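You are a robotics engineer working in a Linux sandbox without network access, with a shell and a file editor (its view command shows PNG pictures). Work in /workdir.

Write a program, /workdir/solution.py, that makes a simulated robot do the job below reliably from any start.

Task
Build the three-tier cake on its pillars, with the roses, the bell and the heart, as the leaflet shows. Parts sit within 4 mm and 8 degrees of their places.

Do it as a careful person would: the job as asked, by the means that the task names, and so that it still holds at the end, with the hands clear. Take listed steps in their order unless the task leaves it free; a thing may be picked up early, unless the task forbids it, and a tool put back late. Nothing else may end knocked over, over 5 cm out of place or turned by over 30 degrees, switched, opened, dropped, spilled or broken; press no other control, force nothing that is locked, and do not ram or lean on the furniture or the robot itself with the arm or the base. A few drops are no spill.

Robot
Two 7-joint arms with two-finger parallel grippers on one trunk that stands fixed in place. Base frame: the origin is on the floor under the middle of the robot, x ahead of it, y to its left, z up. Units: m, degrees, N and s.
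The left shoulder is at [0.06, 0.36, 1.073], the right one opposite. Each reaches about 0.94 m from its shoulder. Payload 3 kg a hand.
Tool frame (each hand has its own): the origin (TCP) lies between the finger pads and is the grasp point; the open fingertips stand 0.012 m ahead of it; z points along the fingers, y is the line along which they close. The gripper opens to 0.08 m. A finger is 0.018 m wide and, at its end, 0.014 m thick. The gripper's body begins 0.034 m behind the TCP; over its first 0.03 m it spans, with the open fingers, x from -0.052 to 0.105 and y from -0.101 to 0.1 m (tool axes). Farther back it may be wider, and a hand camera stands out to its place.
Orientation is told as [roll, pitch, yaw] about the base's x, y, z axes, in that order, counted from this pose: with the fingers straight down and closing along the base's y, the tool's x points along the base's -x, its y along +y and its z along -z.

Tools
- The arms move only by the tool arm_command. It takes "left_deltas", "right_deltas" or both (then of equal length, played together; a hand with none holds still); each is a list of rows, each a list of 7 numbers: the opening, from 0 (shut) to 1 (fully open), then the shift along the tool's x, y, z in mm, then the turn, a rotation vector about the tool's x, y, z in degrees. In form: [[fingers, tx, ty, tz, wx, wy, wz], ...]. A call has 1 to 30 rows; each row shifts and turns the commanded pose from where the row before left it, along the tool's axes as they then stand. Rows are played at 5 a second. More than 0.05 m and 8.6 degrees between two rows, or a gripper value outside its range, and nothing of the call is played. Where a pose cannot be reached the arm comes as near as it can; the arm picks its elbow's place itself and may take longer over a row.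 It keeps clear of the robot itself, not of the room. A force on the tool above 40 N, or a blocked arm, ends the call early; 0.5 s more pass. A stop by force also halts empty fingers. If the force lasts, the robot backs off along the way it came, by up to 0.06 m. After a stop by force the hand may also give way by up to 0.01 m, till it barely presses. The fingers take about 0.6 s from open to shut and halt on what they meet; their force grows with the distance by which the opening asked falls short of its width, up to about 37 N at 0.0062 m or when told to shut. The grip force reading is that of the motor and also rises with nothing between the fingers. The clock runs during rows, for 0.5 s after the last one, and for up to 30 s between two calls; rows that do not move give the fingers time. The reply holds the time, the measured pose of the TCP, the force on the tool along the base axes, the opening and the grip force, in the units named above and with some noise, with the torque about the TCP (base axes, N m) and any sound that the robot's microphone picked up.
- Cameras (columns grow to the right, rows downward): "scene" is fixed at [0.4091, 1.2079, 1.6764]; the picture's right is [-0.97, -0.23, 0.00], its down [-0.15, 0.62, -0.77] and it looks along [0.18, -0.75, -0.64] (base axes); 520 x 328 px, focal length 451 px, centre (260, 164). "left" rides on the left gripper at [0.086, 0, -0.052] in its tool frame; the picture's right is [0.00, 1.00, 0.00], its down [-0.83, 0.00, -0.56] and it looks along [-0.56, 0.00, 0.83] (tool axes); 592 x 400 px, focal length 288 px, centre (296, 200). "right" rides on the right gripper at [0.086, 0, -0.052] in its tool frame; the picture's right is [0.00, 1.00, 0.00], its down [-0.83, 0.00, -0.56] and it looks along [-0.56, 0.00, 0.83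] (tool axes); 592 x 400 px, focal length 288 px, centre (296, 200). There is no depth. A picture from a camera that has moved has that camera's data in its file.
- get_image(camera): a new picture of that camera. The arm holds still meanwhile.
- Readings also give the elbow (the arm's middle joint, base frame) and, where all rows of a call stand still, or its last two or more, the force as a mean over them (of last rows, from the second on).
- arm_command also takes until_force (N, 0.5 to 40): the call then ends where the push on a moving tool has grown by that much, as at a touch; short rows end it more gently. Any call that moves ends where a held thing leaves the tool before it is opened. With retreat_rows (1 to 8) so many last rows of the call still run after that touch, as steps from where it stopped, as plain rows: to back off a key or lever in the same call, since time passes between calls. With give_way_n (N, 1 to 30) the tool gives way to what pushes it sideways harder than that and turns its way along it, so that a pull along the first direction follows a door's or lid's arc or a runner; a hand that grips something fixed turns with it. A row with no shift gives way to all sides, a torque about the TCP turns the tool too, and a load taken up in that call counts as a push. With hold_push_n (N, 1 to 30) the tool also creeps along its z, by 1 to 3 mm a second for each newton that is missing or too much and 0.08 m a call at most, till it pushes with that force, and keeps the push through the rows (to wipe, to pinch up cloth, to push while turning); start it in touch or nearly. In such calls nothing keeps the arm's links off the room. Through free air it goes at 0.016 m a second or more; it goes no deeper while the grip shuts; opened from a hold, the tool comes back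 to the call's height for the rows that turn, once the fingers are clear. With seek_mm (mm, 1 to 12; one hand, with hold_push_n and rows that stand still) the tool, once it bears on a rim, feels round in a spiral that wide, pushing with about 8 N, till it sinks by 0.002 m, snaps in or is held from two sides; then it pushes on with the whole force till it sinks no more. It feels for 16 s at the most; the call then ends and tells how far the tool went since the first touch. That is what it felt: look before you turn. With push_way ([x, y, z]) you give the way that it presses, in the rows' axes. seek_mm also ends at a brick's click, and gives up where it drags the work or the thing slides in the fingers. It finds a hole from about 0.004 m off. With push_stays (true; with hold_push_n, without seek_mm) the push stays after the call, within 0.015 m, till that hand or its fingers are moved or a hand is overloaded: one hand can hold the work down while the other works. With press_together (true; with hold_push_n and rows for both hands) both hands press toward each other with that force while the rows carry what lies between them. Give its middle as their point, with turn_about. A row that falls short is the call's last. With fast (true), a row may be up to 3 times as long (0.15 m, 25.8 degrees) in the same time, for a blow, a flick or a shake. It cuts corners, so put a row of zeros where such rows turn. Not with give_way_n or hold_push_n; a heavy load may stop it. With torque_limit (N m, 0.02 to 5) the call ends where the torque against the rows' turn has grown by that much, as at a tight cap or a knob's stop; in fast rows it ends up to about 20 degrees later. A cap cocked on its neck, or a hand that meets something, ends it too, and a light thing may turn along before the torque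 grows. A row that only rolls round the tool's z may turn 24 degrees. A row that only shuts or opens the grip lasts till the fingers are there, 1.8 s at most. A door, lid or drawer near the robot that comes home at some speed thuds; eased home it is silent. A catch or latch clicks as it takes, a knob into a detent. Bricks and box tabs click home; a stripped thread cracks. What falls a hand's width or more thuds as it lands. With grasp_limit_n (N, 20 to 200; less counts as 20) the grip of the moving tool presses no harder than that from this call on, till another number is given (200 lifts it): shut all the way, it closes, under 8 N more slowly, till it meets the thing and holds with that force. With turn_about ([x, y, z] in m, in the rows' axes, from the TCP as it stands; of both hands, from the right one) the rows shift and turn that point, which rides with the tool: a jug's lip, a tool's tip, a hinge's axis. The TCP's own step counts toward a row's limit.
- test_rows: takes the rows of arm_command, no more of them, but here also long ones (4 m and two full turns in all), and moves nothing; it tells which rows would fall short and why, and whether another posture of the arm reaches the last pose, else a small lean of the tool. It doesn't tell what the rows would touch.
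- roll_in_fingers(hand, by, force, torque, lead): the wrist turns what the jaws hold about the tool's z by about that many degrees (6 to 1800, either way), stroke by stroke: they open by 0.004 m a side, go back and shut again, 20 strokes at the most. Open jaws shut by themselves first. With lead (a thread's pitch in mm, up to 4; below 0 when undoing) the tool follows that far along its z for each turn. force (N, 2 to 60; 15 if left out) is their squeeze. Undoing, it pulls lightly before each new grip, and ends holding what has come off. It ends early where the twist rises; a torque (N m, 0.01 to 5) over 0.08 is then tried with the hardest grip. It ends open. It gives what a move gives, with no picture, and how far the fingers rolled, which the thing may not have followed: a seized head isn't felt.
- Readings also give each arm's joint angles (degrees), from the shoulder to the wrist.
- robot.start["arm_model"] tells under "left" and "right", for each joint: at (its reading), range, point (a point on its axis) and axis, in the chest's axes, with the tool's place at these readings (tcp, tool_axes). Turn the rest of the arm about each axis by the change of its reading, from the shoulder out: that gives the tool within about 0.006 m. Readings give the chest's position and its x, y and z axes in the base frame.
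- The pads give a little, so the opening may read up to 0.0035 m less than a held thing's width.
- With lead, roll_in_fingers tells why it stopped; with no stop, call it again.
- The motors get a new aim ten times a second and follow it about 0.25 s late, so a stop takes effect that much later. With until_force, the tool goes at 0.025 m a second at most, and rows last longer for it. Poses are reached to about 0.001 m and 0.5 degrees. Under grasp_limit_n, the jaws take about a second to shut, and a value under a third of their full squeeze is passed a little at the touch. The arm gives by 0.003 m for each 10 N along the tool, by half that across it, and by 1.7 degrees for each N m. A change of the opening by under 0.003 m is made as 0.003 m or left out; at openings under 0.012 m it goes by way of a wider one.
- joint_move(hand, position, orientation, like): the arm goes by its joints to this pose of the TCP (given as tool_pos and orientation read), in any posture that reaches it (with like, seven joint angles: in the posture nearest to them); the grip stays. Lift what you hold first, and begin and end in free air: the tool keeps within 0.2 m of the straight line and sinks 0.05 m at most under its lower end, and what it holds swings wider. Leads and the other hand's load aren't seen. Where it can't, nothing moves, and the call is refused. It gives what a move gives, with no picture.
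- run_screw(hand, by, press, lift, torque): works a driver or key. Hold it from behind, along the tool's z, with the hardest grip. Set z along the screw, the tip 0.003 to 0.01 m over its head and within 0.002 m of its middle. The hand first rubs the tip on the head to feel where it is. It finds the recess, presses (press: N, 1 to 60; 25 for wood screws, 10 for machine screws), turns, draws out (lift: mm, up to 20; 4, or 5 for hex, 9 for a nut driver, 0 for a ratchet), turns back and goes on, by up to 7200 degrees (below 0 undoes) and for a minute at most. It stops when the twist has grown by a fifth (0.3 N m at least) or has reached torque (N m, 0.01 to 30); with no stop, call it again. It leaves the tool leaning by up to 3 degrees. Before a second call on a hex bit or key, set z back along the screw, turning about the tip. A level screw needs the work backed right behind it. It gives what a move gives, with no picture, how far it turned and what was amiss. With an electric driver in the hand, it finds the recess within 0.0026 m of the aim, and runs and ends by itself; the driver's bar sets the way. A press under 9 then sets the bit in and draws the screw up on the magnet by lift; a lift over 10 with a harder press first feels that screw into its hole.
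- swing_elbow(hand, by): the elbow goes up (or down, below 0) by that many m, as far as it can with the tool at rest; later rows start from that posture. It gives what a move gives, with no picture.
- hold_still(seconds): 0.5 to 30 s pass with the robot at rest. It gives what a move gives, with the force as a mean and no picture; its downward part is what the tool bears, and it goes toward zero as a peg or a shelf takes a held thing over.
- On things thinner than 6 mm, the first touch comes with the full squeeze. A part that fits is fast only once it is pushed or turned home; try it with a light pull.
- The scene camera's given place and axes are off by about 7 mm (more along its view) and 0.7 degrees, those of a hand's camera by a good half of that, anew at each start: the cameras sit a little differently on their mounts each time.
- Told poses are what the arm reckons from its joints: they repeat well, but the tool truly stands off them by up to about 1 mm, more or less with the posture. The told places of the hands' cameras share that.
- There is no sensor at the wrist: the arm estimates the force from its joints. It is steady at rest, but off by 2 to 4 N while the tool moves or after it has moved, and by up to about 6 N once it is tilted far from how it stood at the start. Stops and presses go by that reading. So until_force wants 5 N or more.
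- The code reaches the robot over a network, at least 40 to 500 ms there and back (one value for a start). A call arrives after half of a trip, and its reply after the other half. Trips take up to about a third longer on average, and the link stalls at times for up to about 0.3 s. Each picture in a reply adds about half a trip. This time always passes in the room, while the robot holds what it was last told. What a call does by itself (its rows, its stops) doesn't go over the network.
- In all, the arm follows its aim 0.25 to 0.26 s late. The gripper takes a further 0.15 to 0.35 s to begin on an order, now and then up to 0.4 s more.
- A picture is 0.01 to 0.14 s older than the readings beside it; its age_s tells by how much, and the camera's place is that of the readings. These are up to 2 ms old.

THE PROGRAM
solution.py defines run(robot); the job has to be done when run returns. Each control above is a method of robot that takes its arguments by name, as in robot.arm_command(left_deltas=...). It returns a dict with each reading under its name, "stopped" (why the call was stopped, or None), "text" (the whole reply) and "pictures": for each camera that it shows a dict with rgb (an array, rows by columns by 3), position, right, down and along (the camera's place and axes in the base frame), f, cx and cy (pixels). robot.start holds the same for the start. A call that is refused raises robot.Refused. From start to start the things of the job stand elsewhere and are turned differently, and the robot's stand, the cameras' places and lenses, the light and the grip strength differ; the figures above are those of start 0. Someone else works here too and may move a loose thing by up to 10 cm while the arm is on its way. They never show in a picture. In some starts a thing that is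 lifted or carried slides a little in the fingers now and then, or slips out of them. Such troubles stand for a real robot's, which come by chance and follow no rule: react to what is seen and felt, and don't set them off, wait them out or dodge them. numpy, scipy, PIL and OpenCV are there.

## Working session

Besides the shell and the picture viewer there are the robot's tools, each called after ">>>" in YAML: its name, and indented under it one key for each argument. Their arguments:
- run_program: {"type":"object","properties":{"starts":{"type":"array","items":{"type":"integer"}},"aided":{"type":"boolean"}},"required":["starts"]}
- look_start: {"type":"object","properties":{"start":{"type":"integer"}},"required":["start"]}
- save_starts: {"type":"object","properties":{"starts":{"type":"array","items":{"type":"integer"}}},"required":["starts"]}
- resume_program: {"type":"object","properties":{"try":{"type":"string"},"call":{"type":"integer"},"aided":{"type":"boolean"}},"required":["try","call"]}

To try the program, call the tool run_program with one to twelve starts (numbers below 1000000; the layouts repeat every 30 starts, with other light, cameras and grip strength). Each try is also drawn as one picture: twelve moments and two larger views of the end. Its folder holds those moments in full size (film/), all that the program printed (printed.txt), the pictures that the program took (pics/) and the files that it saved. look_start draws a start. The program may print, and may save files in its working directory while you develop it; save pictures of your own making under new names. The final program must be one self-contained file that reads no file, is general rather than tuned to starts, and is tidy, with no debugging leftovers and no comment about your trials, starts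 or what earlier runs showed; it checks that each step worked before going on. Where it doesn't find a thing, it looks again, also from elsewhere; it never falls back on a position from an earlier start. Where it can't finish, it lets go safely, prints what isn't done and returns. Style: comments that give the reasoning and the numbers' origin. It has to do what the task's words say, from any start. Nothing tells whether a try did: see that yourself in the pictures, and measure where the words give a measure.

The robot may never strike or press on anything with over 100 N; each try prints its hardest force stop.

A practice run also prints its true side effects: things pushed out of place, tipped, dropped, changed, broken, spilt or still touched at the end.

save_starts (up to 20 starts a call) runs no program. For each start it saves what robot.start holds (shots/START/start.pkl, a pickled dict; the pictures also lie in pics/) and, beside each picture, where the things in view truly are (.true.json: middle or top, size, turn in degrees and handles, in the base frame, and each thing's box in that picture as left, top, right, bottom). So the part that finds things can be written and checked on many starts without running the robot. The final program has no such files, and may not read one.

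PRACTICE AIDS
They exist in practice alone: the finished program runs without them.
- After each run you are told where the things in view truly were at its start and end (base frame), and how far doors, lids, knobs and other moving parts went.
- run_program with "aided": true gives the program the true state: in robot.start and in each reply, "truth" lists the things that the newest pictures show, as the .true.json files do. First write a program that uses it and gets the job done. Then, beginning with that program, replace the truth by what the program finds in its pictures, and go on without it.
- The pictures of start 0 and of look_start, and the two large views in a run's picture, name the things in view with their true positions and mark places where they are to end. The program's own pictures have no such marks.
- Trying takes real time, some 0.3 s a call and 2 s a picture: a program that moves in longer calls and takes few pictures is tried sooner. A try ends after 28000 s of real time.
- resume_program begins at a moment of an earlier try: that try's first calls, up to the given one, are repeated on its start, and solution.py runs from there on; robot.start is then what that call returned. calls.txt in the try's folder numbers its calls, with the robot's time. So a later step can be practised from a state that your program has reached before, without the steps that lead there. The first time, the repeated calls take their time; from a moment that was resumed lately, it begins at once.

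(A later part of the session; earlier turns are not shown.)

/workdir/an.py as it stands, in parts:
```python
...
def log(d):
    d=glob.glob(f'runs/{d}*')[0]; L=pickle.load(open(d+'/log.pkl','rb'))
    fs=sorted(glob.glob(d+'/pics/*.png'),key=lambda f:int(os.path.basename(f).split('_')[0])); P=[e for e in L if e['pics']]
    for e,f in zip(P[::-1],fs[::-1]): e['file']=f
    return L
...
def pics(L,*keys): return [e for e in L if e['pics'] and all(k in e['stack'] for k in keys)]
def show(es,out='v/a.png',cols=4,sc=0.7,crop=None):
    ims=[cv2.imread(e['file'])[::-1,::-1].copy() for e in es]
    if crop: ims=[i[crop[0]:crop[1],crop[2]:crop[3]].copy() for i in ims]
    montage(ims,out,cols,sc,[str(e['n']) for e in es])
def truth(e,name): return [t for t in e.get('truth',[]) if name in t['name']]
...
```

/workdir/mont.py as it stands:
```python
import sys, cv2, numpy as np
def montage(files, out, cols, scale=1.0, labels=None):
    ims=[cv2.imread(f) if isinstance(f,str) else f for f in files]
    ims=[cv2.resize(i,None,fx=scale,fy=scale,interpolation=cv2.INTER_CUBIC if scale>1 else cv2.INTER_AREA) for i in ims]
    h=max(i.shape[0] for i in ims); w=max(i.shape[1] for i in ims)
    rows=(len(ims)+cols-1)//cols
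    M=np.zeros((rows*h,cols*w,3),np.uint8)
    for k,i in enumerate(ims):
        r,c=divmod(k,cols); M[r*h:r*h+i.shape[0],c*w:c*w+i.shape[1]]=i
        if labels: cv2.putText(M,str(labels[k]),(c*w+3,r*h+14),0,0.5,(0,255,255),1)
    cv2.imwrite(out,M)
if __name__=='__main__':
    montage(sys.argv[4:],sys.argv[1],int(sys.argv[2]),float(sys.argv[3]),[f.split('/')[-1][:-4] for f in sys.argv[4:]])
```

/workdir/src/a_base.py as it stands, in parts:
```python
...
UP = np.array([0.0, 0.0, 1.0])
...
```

>>> run_program:
  starts: [0,12,25,19]
  aided: true

```text
start 0: the program ran to its end; ended at 768 s after 468 calls; force stops 1, the hardest at 40 N; side effects: tc heart is still touched; picture: runs/032_start0/film.png
truly, at the start (base frame, m): bottom cake tier middle [0.716, 0.183, 0.773], turned -87.0 degrees; middle cake tier middle [0.647, 0.536, 0.794], turned -89.0 degrees; top cake tier middle [0.783, 0.438, 0.792], turned -89.0 degrees; large sugar rose middle [0.603, -0.013, 0.766], turned -89.0 degrees; small sugar rose middle [0.66, -0.011, 0.764], turned -89.0 degrees; short pillar middle [0.776, -0.008, 0.78], turned -89.0 degrees; long pillar middle [0.836, -0.007, 0.789], turned -89.0 degrees; large sugar rose middle [0.604, -0.075, 0.766], turned -89.0 degrees; small sugar rose middle [0.661, -0.073, 0.764], turned -89.0 degrees; short pillar middle [0.777, -0.07, 0.78], turned -89.0 degrees; long pillar middle [0.837, -0.069, 0.789], turned -89.0 degrees; large sugar rose middle [0.605, -0.137, 0.766], turned -89.0 degrees; small sugar rose middle [0.662, -0.135, 0.764], turned -89.0 degrees; short pillar middle [0.778, -0.132, 0.78], turned -89.0 degrees; long pillar middle [0.838, -0.131, 0.789], turned -89.0 degrees; large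 sugar rose middle [0.607, -0.199, 0.766], turned -89.0 degrees
truly, at the end (base frame, m): bottom cake tier middle [0.716, 0.183, 0.773], turned -87.0 degrees; middle cake tier middle [0.714, 0.182, 0.868], turned -87.0 degrees; top cake tier middle [0.713, 0.181, 0.949], turned -87.0 degrees; short pillar middle [0.736, 0.206, 0.895], turned -177.0 degrees; large sugar rose middle [0.712, 0.256, 0.806], turned -79.0 degrees; small sugar rose middle [0.711, 0.229, 0.893], turned -87.0 degrees; large sugar rose middle [0.72, 0.111, 0.806], turned -87.0 degrees; small sugar rose middle [0.716, 0.134, 0.893], turned -88.0 degrees; short pillar middle [0.689, 0.204, 0.895], turned -88.0 degrees; long pillar middle [0.678, 0.217, 0.802], turned -94.0 degrees; large sugar rose middle [0.644, 0.179, 0.806], turned -87.0 degrees; small sugar rose middle [0.667, 0.18, 0.893], turned -104.0 degrees; short pillar middle [0.692, 0.157, 0.895], turned -179.0 degrees; heart topper middle [0.525, 0.179, 1.124], turned -177.0 degrees
middle tier pushed [0.1 0.  0.4] lean [ 0.1 -0.1  9. ]
middle tier down [1.2 1.1 2.6]
middle tier free [-1.6 -0.2  0.2]
top tier pushed [0.2 0.1 0. ] lean [-0.7 -0.6  9. ]
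top tier down [0.7 2.8 4. ]
top tier free [-2.   0.1  1.1]
  454 ['grasp', 'take'] heart stopped in row 1 (left hand): the force on the tool passed its limit a [-3.  1.  2.]
Stopped: the cake was not found. Not done: the heart, putting the tray back, putting the foam back
calls 468

start 12: the program ran to its end; ended at 691 s after 487 calls; force stops 0; side effects: tc top is still touched; picture: runs/032_start12/film.png
truly, at the start (base frame, m): bottom cake tier middle [0.726, 0.225, 0.773], turned -86.0 degrees; middle cake tier middle [0.646, 0.594, 0.794], turned -87.0 degrees; top cake tier middle [0.786, 0.502, 0.792], turned -87.0 degrees; large sugar rose middle [0.606, 0.021, 0.766], turned -89.0 degrees; small sugar rose middle [0.663, 0.023, 0.764], turned -89.0 degrees; short pillar middle [0.779, 0.024, 0.78], turned -89.0 degrees; long pillar middle [0.839, 0.025, 0.789], turned -89.0 degrees; large sugar rose middle [0.607, -0.041, 0.766], turned -89.0 degrees; small sugar rose middle [0.664, -0.039, 0.764], turned -89.0 degrees; short pillar middle [0.78, -0.038, 0.78], turned -89.0 degrees; long pillar middle [0.84, -0.037, 0.789], turned -89.0 degrees; large sugar rose middle [0.608, -0.103, 0.766], turned -89.0 degrees; small sugar rose middle [0.665, -0.101, 0.764], turned -89.0 degrees; short pillar middle [0.781, -0.1, 0.78], turned -89.0 degrees; long pillar middle [0.841, -0.099, 0.789], turned -89.0 degrees; large sugar rose middle [0.609, -0.165, 0.766], turned -89.0 degrees
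truly, at the end (base frame, m): bottom cake tier middle [0.726, 0.226, 0.773], turned -86.0 degrees; middle cake tier middle [0.725, 0.224, 0.868], turned -87.0 degrees; top cake tier middle [0.725, 0.227, 0.954], turned -91.0 degrees; large sugar rose middle [0.722, 0.298, 0.806], turned -86.0 degrees; small sugar rose middle [0.727, 0.177, 0.893], turned -86.0 degrees; large sugar rose middle [0.654, 0.221, 0.806], turned -86.0 degrees; tier tray middle [0.575, 0.468, 0.754], turned -137.0 degrees; decoration board middle [0.581, -0.033, 0.75], turned -89.0 degrees; cake leaflet middle [1.003, -0.094, 0.873], turned -92.0 degrees
middle tier pushed [-0.  0. -0.] lean [ 0.2 -0.1  8.8]
middle tier down [1.2 1.4 3. ]
middle tier free [-1.6 -1.5  0.3]
top tier pushed [-0.4  0.1  0. ] lean [-0.2 -0.4  9. ]
top tier down [-0.2  5.3  4.6]
top tier down [-0.3  3.9  4.3]
top tier down [0.9 3.2 4.5]
top tier down [2.9 3.9 4.9]
top tier down [-2.2  4.   4.8]
top tier down [0.  5.9 4.9]
top tier down [0.1 2.7 5. ]
top tier down [-0.4  4.7  5.5]
top tier down [1.  4.1 5.6]
Stopped: the top tier did not go onto its pillars. Not done: the top tier, the heart, putting the tray back, putting the foam back
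calls 487

start 25: the program ran to its end; ended at 330 s after 225 calls; force stops 0; side effects: none; picture: runs/032_start25/film.png
truly, at the start (base frame, m): bottom cake tier middle [0.765, 0.182, 0.773], turned -88.0 degrees; middle cake tier middle [0.718, 0.537, 0.794], turned -76.0 degrees; top cake tier middle [0.874, 0.473, 0.792], turned -76.0 degrees; large sugar rose middle [0.596, -0.003, 0.766], turned -90.0 degrees; small sugar rose middle [0.653, -0.002, 0.764], turned -90.0 degrees; short pillar middle [0.769, -0.002, 0.78], turned -90.0 degrees; long pillar middle [0.829, -0.002, 0.789], turned -90.0 degrees; large sugar rose middle [0.596, -0.065, 0.766], turned -90.0 degrees; small sugar rose middle [0.653, -0.064, 0.764], turned -90.0 degrees; short pillar middle [0.769, -0.064, 0.78], turned -90.0 degrees; long pillar middle [0.829, -0.064, 0.789], turned -90.0 degrees; large sugar rose middle [0.596, -0.127, 0.766], turned -90.0 degrees; small sugar rose middle [0.653, -0.126, 0.764], turned -90.0 degrees; short pillar middle [0.769, -0.126, 0.78], turned -90.0 degrees; long pillar middle [0.829, -0.126, 0.789], turned -90.0 degrees; large sugar rose middle [0.596, -0.189, 0.766], turned -90.0 degrees
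truly, at the end (base frame, m): bottom cake tier middle [0.765, 0.182, 0.773], turned -88.0 degrees; middle cake tier middle [0.513, 0.374, 0.794], turned -56.0 degrees; top cake tier middle [0.681, 0.367, 0.792], turned -56.0 degrees; large sugar rose middle [0.836, 0.184, 0.806], turned -87.0 degrees; short pillar middle [0.677, 0.038, 0.78], turned -106.0 degrees; long pillar middle [0.799, 0.218, 0.802], turned -88.0 degrees; large sugar rose middle [0.762, 0.253, 0.806], turned -73.0 degrees; small sugar rose middle [0.548, 0.011, 0.764], turned -106.0 degrees; short pillar middle [0.66, -0.021, 0.78], turned -106.0 degrees; long pillar middle [0.803, 0.146, 0.802], turned -88.0 degrees; large sugar rose middle [0.768, 0.109, 0.806], turned -87.0 degrees; short pillar middle [0.643, -0.081, 0.78], turned -106.0 degrees; long pillar middle [0.727, 0.216, 0.802], turned -88.0 degrees; large sugar rose middle [0.693, 0.178, 0.806], turned -88.0 degrees; short pillar middle [0.627, -0.141, 0.78], turned -106.0 degrees; long pillar middle [0.73, 0.144, 0.802], turned -85.0 degrees
missed large rose [0.072 0.   ]
Stopped: the middle tier is not where it should be. Not done: the middle tier, the small roses, the short pillars, the top tier, the heart, putting the tray back, putting the foam back
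calls 225

start 19: the program ran to its end; ended at 321 s after 216 calls; force stops 0; side effects: none; picture: runs/032_start19/film.png
truly, at the start (base frame, m): bottom cake tier middle [0.745, 0.204, 0.773], turned -76.0 degrees; middle cake tier middle [0.664, 0.59, 0.794], turned -80.0 degrees; top cake tier middle [0.815, 0.515, 0.792], turned -80.0 degrees; large sugar rose middle [0.601, -0.017, 0.766], turned -92.0 degrees; small sugar rose middle [0.659, -0.019, 0.764], turned -92.0 degrees; short pillar middle [0.775, -0.022, 0.78], turned -92.0 degrees; long pillar middle [0.834, -0.024, 0.789], turned -92.0 degrees; large sugar rose middle [0.599, -0.079, 0.766], turned -92.0 degrees; small sugar rose middle [0.657, -0.081, 0.764], turned -92.0 degrees; short pillar middle [0.772, -0.084, 0.78], turned -92.0 degrees; long pillar middle [0.832, -0.086, 0.789], turned -92.0 degrees; large sugar rose middle [0.597, -0.141, 0.766], turned -92.0 degrees; small sugar rose middle [0.654, -0.142, 0.764], turned -92.0 degrees; short pillar middle [0.77, -0.146, 0.78], turned -92.0 degrees; long pillar middle [0.83, -0.148, 0.789], turned -92.0 degrees; large sugar rose middle [0.595, -0.203, 0.766], turned -92.0 degrees
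truly, at the end (base frame, m): bottom cake tier middle [0.745, 0.204, 0.773], turned -76.0 degrees; middle cake tier middle [0.512, 0.411, 0.794], turned -56.0 degrees; top cake tier middle [0.68, 0.405, 0.792], turned -55.0 degrees; large sugar rose middle [0.815, 0.221, 0.806], turned -76.0 degrees; short pillar middle [0.64, 0.019, 0.78], turned -91.0 degrees; long pillar middle [0.771, 0.247, 0.802], turned -78.0 degrees; large sugar rose middle [0.728, 0.274, 0.806], turned -77.0 degrees; short pillar middle [0.638, -0.042, 0.78], turned -91.0 degrees; long pillar middle [0.788, 0.177, 0.802], turned -77.0 degrees; large sugar rose middle [0.762, 0.134, 0.806], turned -76.0 degrees; short pillar middle [0.638, -0.105, 0.78], turned -91.0 degrees; long pillar middle [0.702, 0.23, 0.802], turned -76.0 degrees; large sugar rose middle [0.675, 0.187, 0.806], turned -76.0 degrees; short pillar middle [0.635, -0.166, 0.78], turned -91.0 degrees; long pillar middle [0.719, 0.16, 0.802], turned -76.0 degrees; sugar bell middle [0.745, 0.204, 0.809], turned -76.0 degrees
Stopped: the middle tier is not where it should be. Not done: the middle tier, the small roses, the short pillars, the top tier, the heart, putting the tray back, putting the foam back
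calls 216
```

```bash
cd /workdir; cat > q.py <<'E'
from an import *
L=log('032_start0')
for e in L[447:460]: print(e['n'],e['stack'][:2],e.get('left_tool_pos'),e.get('left_orientation'),e.get('left_width'),e.get('left_force'),[ (t['centre'],t['yaw'],t['tilt']) for t in truth(e,'heart')],(e.get('stopped') or '')[:150])
es=[e for e in L[447:462] if e['pics']][:5]
for d in ('032_start25','032_start19'): es+=pics(log(d),'sight_tier')[-1:]
for d in ('032_start0','032_start12'):
    L=log(d)
    for e in pics(L,'set_top_tier','sight_tier')[:14]:
        t=truth(e,'top cake')[0]; h=e['cradle'][0]
        print(e['n'],e['stack'][2],((t['centre']-h[0]-UP*0.0243)*1000).round(),t['centre'],round(t['yaw']+90-h[1]),t['tilt'],np.round(np.array(h[4])*1000),np.round(L[e['n']-2]['right_joint angles']).astype(int)[3:6],[int(np.linalg.norm(L[e['n']-2][k+'_force'])) for k in('left','right')])
es+=pics(L,'set_down','set_top_tier')[:3:2]
show(es,cols=3,sc=0.7)
E
python3 q.py
```

```text
448 ['move', 'travel'] [0.5145, -0.0552, 0.9102] [0.1, -0.2, -4.7] 0.0799 [-0.3, 1.7, -1.0] [] 
449 ['look', 'locate'] None None None None [] 
450 ['move', 'grasp'] [0.5678, -0.1214, 0.8371] [0.1, 0.1, 85.1] 0.0229 [-0.2, 0.3, -0.1] [] 
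451 ['look', 'grasp'] None None None None [] 
452 ['feel', 'grasp'] [0.5672, -0.122, 0.7966] [0.1, 0.1, 85.1] 0.0229 [0.3, 0.9, -1.2] [] 
453 ['move', 'grasp'] [0.5679, -0.1212, 0.7986] [0.1, 0.1, 85.0] 0.0229 [-0.6, 0.4, -2.8] [] 
454 ['grip', 'grasp'] [0.5686, -0.1215, 0.7981] [0.1, 0.0, 85.0] 0.0059 [-2.7, 1.3, 1.6] [] stopped in row 1 (left hand): the force on the tool passed its limit at 40 N (the readings are from after the stop); the commanded pose is now the mea
455 ['move', 'shift'] [0.5693, -0.1216, 0.8285] [-0.1, 0.0, 85.1] 0.0059 [-0.6, 0.2, -1.3] [] 
456 ['look', 'take'] None None None None [] 
457 ['move', 'travel'] [0.7115, 0.1825, 1.0373] [-0.3, 0.4, 92.7] 0.0059 [-0.3, 1.6, 0.1] [] 
458 ['look', 'insert'] None None None None [] 
459 ['move', 'travel'] [0.6873, 0.1797, 1.1332] [0.1, 0.1, 3.3] 0.0059 [0.1, 0.2, -0.4] [] 
460 ['look', 'locate'] None None None None [] 
416 take_up [1. 0. 2.] [0.585, 0.334, 0.792] 0 0 [0 0] [ 64 -80  37] [3, 1]
419 take_up [ 1. -0.  2.] [0.585, 0.334, 0.792] 0 0 [0 0] [ 55 -79  37] [4, 4]
421 take_up [ 1. -0. -0.] [0.585, 0.334, 0.801] -1 1 [0 0] [ 56 -78  37] [3, 3]
425 take_up [ 0. -1.  1.] [0.584, 0.333, 0.863] -1 2 [0 0] [  65 -101   40] [5, 5]
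429 set_tier [ 2. -2.  1.] [0.716, 0.181, 0.986] 0 1 [0 0] [ 81 -77   6] [6, 2]
431 set_down [ 1. -2.  1.] [0.715, 0.181, 0.959] 0 1 [0 0] [ 80 -77   4] [6, 4]
433 set_down [ 2. -1.  1.] [0.715, 0.184, 0.959] 0 1 [0 0] [ 79 -77   4] [6, 5]
436 set_down [ 2. -1. -5.] [0.715, 0.184, 0.953] -1 2 [-10.  -4.] [ 79 -77   4] [5, 3]
438 set_down [-0. -3. -8.] [0.713, 0.182, 0.95] 0 1 [-10.  -4.] [ 82 -79   2] [3, 3]
402 take_up [ 0. -1.  1.] [0.587, 0.368, 0.792] -1 0 [0 0] [ 50 -64  36] [0, 0]
405 take_up [ 1. -0.  1.] [0.587, 0.368, 0.792] -1 0 [0 0] [ 29 -59  40] [3, 2]
407 take_up [ 1. -0. -1.] [0.587, 0.368, 0.801] -1 1 [0 0] [ 35 -60  39] [3, 2]
411 take_up [-0. -2.  0.] [0.586, 0.366, 0.863] 0 1 [0 0] [ 52 -80  33] [3, 4]
415 set_tier [ 1. -1. -0.] [0.725, 0.224, 0.985] 0 1 [0 0] [ 72 -66   7] [4, 3]
417 set_down [ 2. -2.  1.] [0.726, 0.223, 0.959] 0 1 [0 0] [ 70 -66   6] [5, 4]
419 set_down [ 1. -1.  1.] [0.725, 0.226, 0.959] 0 1 [0 0] [ 70 -66   6] [4, 5]
422 set_down [ 0.  1. -5.] [0.724, 0.228, 0.953] -1 4 [-10.  -4.] [ 70 -67   5] [4, 2]
424 set_down [1. 0. 2.] [0.725, 0.227, 0.96] 0 2 [0 0] [ 70 -66   5] [5, 3]
426 set_down [ 1. -1.  1.] [0.724, 0.225, 0.959] 0 1 [0 0] [ 71 -64   9] [4, 4]
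429 set_down [ 1.  0. -6.] [0.724, 0.226, 0.952] 0 4 [-10.  -4.] [ 70 -64   9] [2, 2]
431 set_down [ 1. -1.  1.] [0.724, 0.225, 0.959] 0 1 [0 0] [ 71 -64   9] [5, 3]
433 set_down [ 0. -1.  2.] [0.724, 0.225, 0.96] 1 1 [0 0] [ 70 -68   2] [5, 3]
435 set_down [ 1. -0.  1.] [0.725, 0.226, 0.959] 1 0 [0 0] [ 70 -68   1] [5, 4]
```

View /workdir/v/a.png

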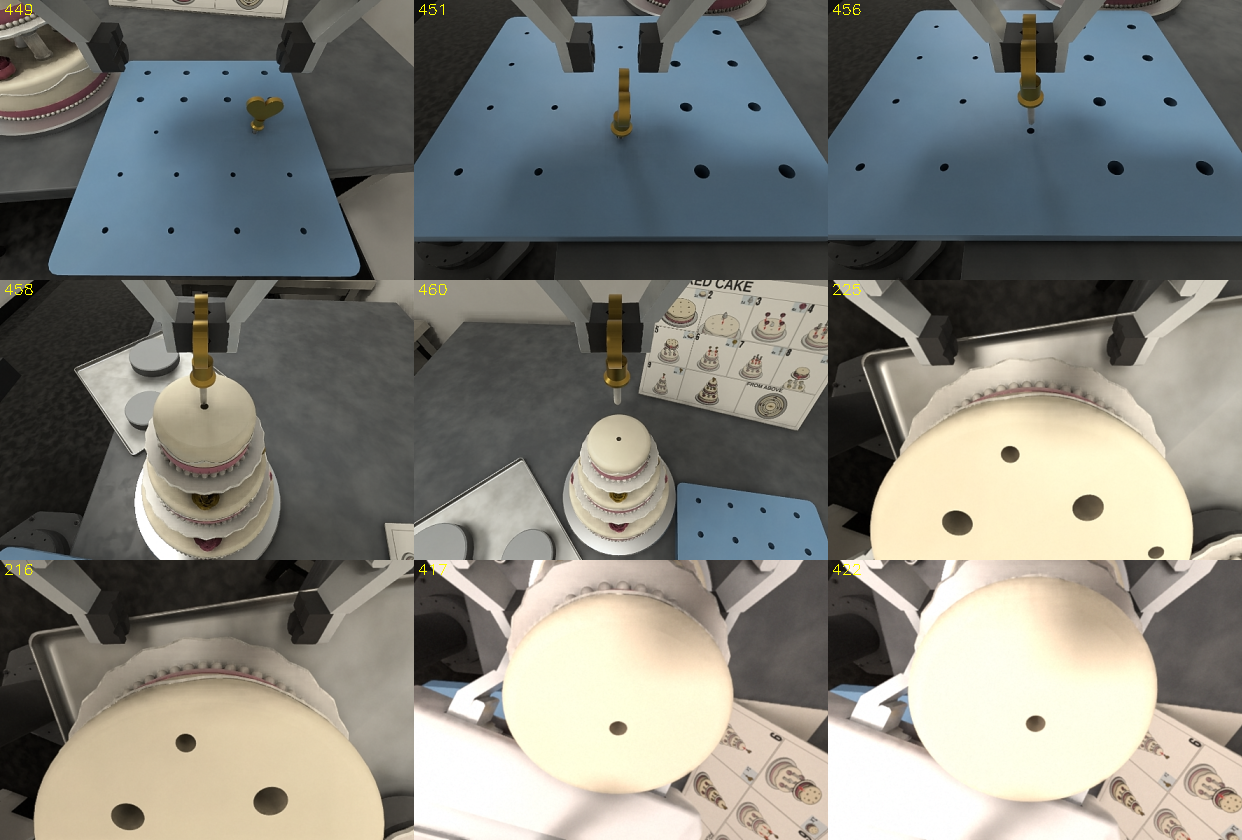

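```bash
cd /workdir && wc -l src/*.py && cat src/a_base.py src/b_see.py
```

```text
  144 src/a_base.py
  235 src/b_see.py
  209 src/c_move.py
  441 src/d_job.py
   57 src/z_dev.py
 1086 total
"""Builds the three-tier pillar cake in the order of the leaflet.

The left hand sets all small parts and its camera does all measuring. A tier is too soft to be
squeezed, so both hands carry it on their open fingers. The foam with the parts and the tray with
the tiers stand partly out of reach: they are drawn nearer first and put back at the end.

Lengths are in m and angles in degrees. The sizes are those of the kit's parts; where the things
stand is found in the pictures.
"""
from collections import namedtuple
from itertools import combinations

import cv2
import numpy as np
from scipy.ndimage import map_coordinates
from scipy.optimize import least_squares
from scipy.spatial.transform import Rotation

UP = np.array([0.0, 0.0, 1.0])

# ---- The robot, from its description ----
FINGERS_DOWN = np.diag([-1.0, 1.0, -1.0])    # the tool's axes at orientation [0, 0, 0]
CAMERA_AT = np.array([0.086, 0.0, -0.052])   # a hand's camera, in the tool's frame
FULL_OPENING = 0.08
SHOULDER = {'left': np.array([0.06, 0.36]), 'right': np.array([0.06, -0.36])}
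UPRIGHT_REACH = 0.775                        # from a shoulder with the fingers down, 25 mm to spare
RIGHT_PARK = np.array([0.35, -0.45, 1.1])    # out of the left hand's way
RIGHT_READY = np.array([0.4, -0.1, 1.05])    # in free air before the table
OVERHANG_MARGIN = 0.06                       # a slab's middle stays this far behind the table's edge

# ---- The kit ----
SMALL, LARGE, PINK, YELLOW = range(4)        # marks in a picture: 6 mm hole, 11 mm hole, roses


def hole_pattern(pillar, rose, colour, middle):
    """Rows of (x, y, mark) on a tier's top: the holes, far ones first, and the roses in them."""
    holes = [(x * pillar, y * pillar, LARGE) for x in (1, -1) for y in (1, -1)]
    holes += [(x * rose, y * rose, SMALL) for x, y in ((1, 0), (0, 1), (0, -1), (-1, 0))]
    return np.array(holes + [(*hole[:2], colour) for hole in holes[4:]] + [(0, 0, SMALL)] * middle)


BOTTOM_HOLES = hole_pattern(0.036, 0.072, PINK, True)
MIDDLE_HOLES = hole_pattern(0.0235, 0.0475, YELLOW, False)
BOTTOM_HEIGHT = 0.0665                       # from the table to the icing on top
BOARD_RADIUS = 0.12                          # the board under the bottom tier

# An upper tier: its height from feet to top, its plate's radius, where it stands on the tray, how
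# far its feet stand over the tier below, and the room between its plate and the roses down there.
# Then, for the left and the right hand: their pitch and how far their pads go in under the rim at
# the riser, which stops the fingertips, and their pitch while carrying.
Tier = namedtuple('Tier', 'name height plate on_tray storey room pitch inside carrying')
MIDDLE = Tier('middle tier', 0.0525, 0.078, (-0.0532, 0.0408), 0.0352, 0.0208, (40, 40), (0.005, 0.005), 40)
TOP = Tier('top tier', 0.0485, 0.053, (0.0815, -0.0595), 0.0305, 0.0195, (41, 47), (0.003, 0.004), 26)
FEET = 0.007                                 # sockets under a plate, which take the pillars' pegs
PEG = 0.0062
RISER = 0.028                                # a tier's feet over the table while it is on the tray
TRAY_HALF = np.array([0.1496, 0.1345])
TRAY_RIM = 0.012

FOAM_HALF = np.array([0.15, 0.12])
FOAM_HEIGHT = 0.02
FOAM_DEPTH = 0.016                           # of a stem in the foam
COLUMNS = (0.093, 0.031, -0.031, -0.093)

# A small part: its places in the foam, the hole that it takes, its width in the fingers, and,
# measured up from its tip, where it is gripped, where its top is and how deep it goes into a tier.
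Part = namedtuple('Part', 'name slots hole width grip top depth')
LARGE_ROSE = Part('large rose', [(-0.116, y) for y in COLUMNS], SMALL, 0.030, 0.035, 0.043, 0.0225)
SMALL_ROSE = Part('small rose', [(-0.0587, y) for y in COLUMNS], SMALL, 0.022, 0.034, 0.040, 0.022)
BELL = Part('bell', [(-0.0007, 0.062)], SMALL, 0.0245, 0.032, 0.049, 0.0225)
HEART = Part('heart', [(-0.0007, -0.062)], SMALL, 0.005, 0.054, 0.073, 0.022)
SHORT_PILLAR = Part('short pillar', [(0.0572, y) for y in COLUMNS], LARGE, 0.017, 0.058, 0.072, 0.036)
LONG_PILLAR = Part('long pillar', [(0.1173, y) for y in COLUMNS], LARGE, 0.020, 0.074, 0.091, 0.0505)
PARTS = (LARGE_ROSE, SMALL_ROSE, BELL, HEART, SHORT_PILLAR, LONG_PILLAR)
SLOTS = np.array([(*slot, part.hole) for part in PARTS for slot in part.slots])
# Each slot shows either as a hole or, in the roses' rows, as a rose.
FOAM_MARKS = np.vstack([SLOTS, [(*slot, PINK) for slot in LARGE_ROSE.slots],
                        [(*slot, YELLOW) for slot in SMALL_ROSE.slots]])
ROSE_MIDDLE = {PINK: 0.0335, YELLOW: 0.031}  # the middle of a rose's head over its tip


class Trouble(Exception):
    """A step did not work."""


# ---------------------------------------------------------------- geometry

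def spin(axis, angle):
    return Rotation.from_euler(axis, angle, degrees=True).as_matrix()


def heading(angle):
    return spin('z', angle)[:, 0]


def upright(yaw, lean=0.0):
    """Tool axes with the fingers down, leaning forward (away from the camera) by `lean`."""
    return spin('z', yaw) @ FINGERS_DOWN @ spin('y', -lean)


def slanted(towards, pitch):
    """Tool axes with the camera on top and the fingers pointing `pitch` below level."""
    return upright(towards + 180, pitch - 90)


def wrapped(angle, period=360.0):
    return (angle + period / 2) % period - period / 2


def flat(vector):
    """A vector's level length."""
    return float(np.hypot(vector[0], vector[1]))


def at_height(point, z):
    return np.array([point[0], point[1], z])


class Place:
    """A level frame; calling it turns an offset in that frame into a point in the base frame."""

    def __init__(self, at, yaw):
        self.at, self.yaw = np.array(at, float), float(yaw)

    def __call__(self, x=0.0, y=0.0, z=0.0):
        return self.at + spin('z', self.yaw) @ [x, y, z]

    def points(self, offsets):
        return self.at + np.asarray(offsets)[:, :2] @ spin('z', self.yaw)[:, :2].T

    def local(self, point):
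        return spin('z', -self.yaw) @ (point - self.at)

    def raised(self, by):
        return Place(self.at + by * UP, self.yaw)

    def towards(self, other, share):
        return Place(self.at + share * (other.at - self.at), self.yaw + share * (other.yaw - self.yaw))

    def gap(self, half, centre):
        """The distance from a rectangle of these half sizes, lying here, to a point."""
        return flat(np.maximum(np.abs(self.local(centre)[:2]) - half, 0))


# ---------------------------------------------------------------- seeing

class View:
    """A picture with its camera, corrected by `mount`: shift, rotation vector and focal factor."""

    def __init__(self, picture, mount):
        self.picture, self.rgb = picture, picture['rgb']
        u, _, vt = np.linalg.svd(np.array([picture[k] for k in ('right', 'down', 'along')]).T)
        self.at = np.array(picture['position']) + u @ vt @ mount[:3]
        self.axes = u @ vt @ Rotation.from_rotvec(mount[3:6]).as_matrix()
        self.focal = picture['f'] * (1 + mount[6])
        self.middle = np.array([picture['cx'], picture['cy']]) - 0.5    # pixel centres are whole

    def pixels(self, points):
        seen = (points - self.at) @ self.axes
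        return seen[..., :2] / np.maximum(seen[..., 2:], 1e-4) * self.focal + self.middle

    def shows(self, points, margin=3):
        pixels = self.pixels(points)
        return ((pixels > margin) & (pixels < np.array(self.rgb.shape[1::-1]) - margin)).all(-1)

    def to_level(self, points, z):
        """Slides points along their lines of sight to the height z."""
        sight = points - self.at
        return self.at + sight * (z - self.at[2]) / sight[..., 2:]

    def sample(self, image, points):
        pixels = self.pixels(points)
        return map_coordinates(image, [pixels[..., 1], pixels[..., 0]], order=1, mode='nearest')

    def plan(self, image, place, half, cell):
        """The image as if seen from straight above, on the level square about `place`.

        Rows run along the place's x. Also gives each cell's point; unseen cells are black.
        """
        steps = np.arange(-round(half / cell), round(half / cell) + 1) * cell
        grid = place.at + steps[:, None, None] * heading(place.yaw) \
            + steps[None, :, None] * heading(place.yaw + 90)
        pixels = np.clip(self.pixels(grid), -10, 1e4).astype(np.float32)
        return cv2.remap(image, pixels[..., 0], pixels[..., 1], cv2.INTER_LINEAR), grid

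    def brightness(self):
        return self.rgb.astype(np.float32).mean(2)

    def colour(self, mark):
        """Where the picture is pink, yellow or (for None) blue, in any of the light's casts."""
        soft = cv2.GaussianBlur(self.rgb.astype(np.float32), (0, 0), 0.7)
        hue, saturation, value = cv2.split(cv2.cvtColor(soft, cv2.COLOR_RGB2HSV))
        middle, spread, least = {PINK: (345, 25, 0.25), YELLOW: (45, 22, 0.45), None: (208, 22, 0.2)}[mark]
        return ((abs(wrapped(hue - middle)) < spread) & (saturation > least) & (value > 14)).astype(np.float32)


def blobs(mask, grid, smallest, largest):
    """The centres and radii of the roundish patches in a plan's mask."""
    cell = flat(grid[1, 0] - grid[0, 0])
    count, labels, stats, _ = cv2.connectedComponentsWithStats(mask.astype(np.uint8))
    for label in range(1, count):
        left, top, width, height, area = stats[label]
        radius = cell * np.sqrt(area / np.pi)
        if smallest < radius < largest and area > 0.45 * max(width, height) ** 2:
            box = np.s_[top:top + height, left:left + width]
            yield grid[box][labels[box] == label].mean(0), radius


def trace_rim(view, brightness, centre, radius):
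    """Fits a circle to a dark patch's rim. None unless that is round, as an unhidden hole's is."""
    angles = np.radians(np.arange(0, 360, 12))
    spokes = np.c_[np.cos(angles), np.sin(angles), 0 * angles]
    pixel = np.linalg.norm(centre - view.at) / view.focal
    terms = np.c_[spokes[:, :2], np.ones(len(spokes))]
    for _ in range(3):
        band = 0.0007 + 2 * pixel
        radii = np.linspace(max(radius - band, 0.3 * radius), radius + band, 40)
        rise = np.diff(view.sample(brightness, centre + spokes[:, None] * radii[:, None]), axis=1)
        weight = np.maximum(rise, 0) ** 2 + 1e-9
        rim = weight @ (radii[1:] + radii[:-1]) / 2 / weight.sum(1)
        fit = np.linalg.lstsq(terms, rim, rcond=None)[0]
        centre, radius = centre + [fit[0], fit[1], 0], fit[2]
    if np.std(terms @ fit - rim) < 0.0001 + 0.25 * pixel and view.shows(centre + spokes * radius).all():
        return centre, radius
    return None


def find_holes(view, around, half):
    """Rows of (x, y, z, mark, radius) for the holes in a level surface through `around`."""
    brightness = view.brightness()
    plan, grid = view.plan(brightness, Place(around, 0), half, 0.0006)
    # Closing over 17 mm fills the holes but keeps the soft, wide shadows of the hand.
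    ground = cv2.morphologyEx(cv2.GaussianBlur(plan, (0, 0), 1), cv2.MORPH_CLOSE, np.ones((29, 29)))
    holes = []
    for centre, radius in blobs((plan < 0.7 * ground) & (ground > 45), grid, 0.0015, 0.008):
        rim = trace_rim(view, brightness, centre, radius)
        if rim and 0.002 < rim[1] < 0.007:
            holes.append((*rim[0], SMALL if rim[1] < 0.0042 else LARGE, rim[1]))
    return np.array(holes).reshape(-1, 5)


def find_roses(view, around, half):
    """Rows like those of find_holes for the heads of roses whose tips are at the height of `around`."""
    roses = []
    for mark, part in ((PINK, LARGE_ROSE), (YELLOW, SMALL_ROSE)):
        plan, grid = view.plan(view.colour(mark), Place(around + UP * ROSE_MIDDLE[mark], 0), half, 0.0008)
        solid = cv2.morphologyEx((plan > 0.5).astype(np.uint8), cv2.MORPH_CLOSE, np.ones((5, 5)))
        for centre, radius in blobs(solid, grid, 0.42 * part.width, 0.68 * part.width):
            if view.shows(Place(centre, 0).points(radius * np.r_[np.eye(2), -np.eye(2)]), 0).all():
                roses.append((*centre, mark, radius))
    return np.array(roses).reshape(-1, 5)


Match = namedtuple('Match', 'place seen known error')


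def matches(marks, pattern, z, slack):
    """Every way to lay the pattern on two or more of the marks, those with the most marks first."""
    seen, known = marks[:, 0] + 1j * marks[:, 1], pattern[:, 0] + 1j * pattern[:, 1]
    alike = marks[:, 3, None] == pattern[:, 2]
    spans = known[None] - known[:, None]
    found = {}
    for i, j in combinations(range(len(seen)), 2):
        span = seen[j] - seen[i]
        fitting = np.outer(alike[i], alike[j]) & (abs(abs(spans) - abs(span)) < slack) & (spans != 0)
        for a, b in np.argwhere(fitting):
            laid = (known - (known[a] + known[b]) / 2) * np.exp(1j * np.angle(span / spans[a, b]))
            pairs = np.argwhere(alike & (abs(laid + (seen[i] + seen[j]) / 2 - seen[:, None]) < slack))
            found[pairs.tobytes()] = pairs.T
    result = []
    for which, whose in found.values():
        p, q = seen[which], known[whose]
        turn = np.exp(1j * np.angle(np.vdot(q - q.mean(), p - p.mean())))
        centre = p.mean() - turn * q.mean()
        place = Place([centre.real, centre.imag, z], np.angle(turn, deg=True))
        result.append(Match(place, marks[which, :3], pattern[whose], np.std(centre + turn * q - p)))
    return sorted(result, key=lambda match: (-len(match.seen), match.error))


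def match_tier(view, pattern, near, half, least, roses=False):
    """The tier's marks in a view. They repeat every 90 degrees: takes the turn nearest to `near`."""
    marks = find_holes(view, near.at, half)
    if roses:
        marks = np.vstack([marks, find_roses(view, near.at - UP * LARGE_ROSE.depth, half)])
    for match in matches(marks, pattern, near.at[2], 0.004):
        match.place.yaw = near.yaw + wrapped(match.place.yaw - near.yaw)
        if len(match.seen) >= least and abs(match.place.yaw - near.yaw) <= 45:
            return match
    return None


def tier_in_space(view, match):
    """The place of a tier's top and its upward axis, from the perspective of its holes alone."""
    pixels = view.pixels(match.seen)

    def misfit(guess):
        axes = Rotation.from_euler('zxy', guess[3:], degrees=True).as_matrix()
        points = guess[:3] / 1000 + match.known[:, :2] @ axes[:, :2].T
        return np.r_[(view.pixels(points) - pixels).ravel(), 0.03 * guess[4:]]    # near level

    fit = least_squares(misfit, np.r_[match.place.at * 1000, match.place.yaw, 0, 0]).x
    return Place(fit[:3] / 1000, fit[3]), Rotation.from_euler('zxy', fit[3:], degrees=True).apply(UP)


def calibrate(sightings, bottom):
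    """The camera's mount and the bottom tier's place that explain the holes in all views best."""
    def misfit(guess):
        place = Place(guess[7:10], np.degrees(guess[10]))
        errors = [(View(view.picture, guess[:7]).pixels(place.points(match.known))
                   - view.pixels(match.seen)).ravel() for view, match in sightings]
        # A hand's camera is told to sit within about 4 mm and 0.4 degrees; 0.4 px is the noise.
        return np.concatenate(errors + [0.4 * guess[:7] / ([0.004] * 3 + [0.007] * 3 + [0.005])])

    fit = least_squares(misfit, np.r_[np.zeros(7), bottom.at, np.radians(bottom.yaw)], x_scale=0.01)
    return fit.x[:7], Place(fit.x[7:10], np.degrees(fit.x[10])), np.sqrt(np.mean(fit.fun ** 2))


def match_foam(view, near, half):
    """The foam's place from its roses and empty holes, or None."""
    marks = np.vstack([find_holes(view, near.at, half), find_roses(view, near.at - UP * FOAM_DEPTH, half)])
    blue = view.colour(None)
    # The marks lie on an even grid, so a match may be off by a row or a column. The right one has
    # blue just inside the foam's outline and none well outside it.
    square = np.array([(x, y) for x in np.linspace(-1, 1, 9) for y in np.linspace(-1, 1, 9)])
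    square = square[abs(square).max(1) == 1]
    best, found = 0, None
    for match in matches(marks, FOAM_MARKS, near.at[2], 0.0035)[:40]:
        inside, outside = (match.place.points(square * (FOAM_HALF + rim)) for rim in (-0.012, 0.03))
        agree = view.sample(blue, inside)[view.shows(inside)].sum() \
            - view.sample(blue, outside)[view.shows(outside)].sum()
        if len(match.seen) >= 5 and agree >= 8 and len(match.seen) + agree > best:
            best, found = len(match.seen) + agree, match
    return found


def find_table_edge(view, near):
    """The x of the table's front edge, where the grey top gives way to the dark floor, or None."""
    plan, grid = view.plan(view.brightness(), Place(near, 0), 0.12, 0.001)
    strip = plan[:, 80:160]
    level = np.log(np.median(strip, axis=1) + 1)
    seen = (strip > 0).all(1)
    drops = [(np.median(level[i + 4:i + 24]) - np.median(level[i - 24:i - 4]), i)
             for i in range(24, len(level) - 24) if seen[i - 24:i + 24].all()]
    if not drops or max(drops)[0] < 0.35:
        return None
    rows = np.array([i for drop, i in drops if drop > 0.8 * max(drops)[0]])
    return grid[rows[np.argmax(level[rows + 1] - level[rows - 1])], 0, 0]


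def find_tray(view, near, reach, turn):
    """The tray's place within `reach` and `turn` of `near`, by the bright line of its rim, or None."""
    brightness = np.log(view.brightness() + 10)

    def best(around, yaw, reach, cell):
        plan, grid = view.plan(brightness, Place(around, yaw), TRAY_HALF[0] + reach + 0.01, cell)
        middle, spread = len(plan) // 2, round(reach / cell)
        sides = np.round((TRAY_HALF - 0.0013) / cell).astype(int)    # the wall is 2.6 mm thick
        score = []
        for axis in (0, 1):
            image = plan if axis == 0 else plan.T
            # A line that is brighter than what lies 4 mm to both sides of it.
            beside = np.maximum(*(np.roll(image, way * round(0.004 / cell), 0) for way in (1, -1)))
            line = cv2.blur(np.clip(image - beside, 0, 0.3), (2 * sides[1 - axis] - round(0.02 / cell) | 1, 1))
            for way in (1, -1):
                side = np.roll(line, way * sides[axis], 0)[(slice(middle - spread, middle + spread + 1),) * 2]
                score.append(side if axis == 0 else side.T)
        total = np.sqrt(np.maximum(score, 0)).mean(0) ** 2    # four faint sides beat one bright one
        i, j = np.unravel_index(np.argmax(total), total.shape)
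        return total[i, j], yaw, grid[middle - spread + i, middle - spread + j]

    def search(around, yaws, reach, cell):
        return max((best(around, yaw, reach, cell) for yaw in yaws), key=lambda found: found[0])

    _, yaw, centre = search(near.at, near.yaw + np.arange(-turn, turn + 0.1, 1.0), reach, 0.002)
    score, yaw, centre = search(centre, yaw + np.arange(-1.2, 1.3, 0.2), 0.004, 0.001)
    find_tray.score = score
    return Place(centre, yaw) if score > 0.04 else None
```

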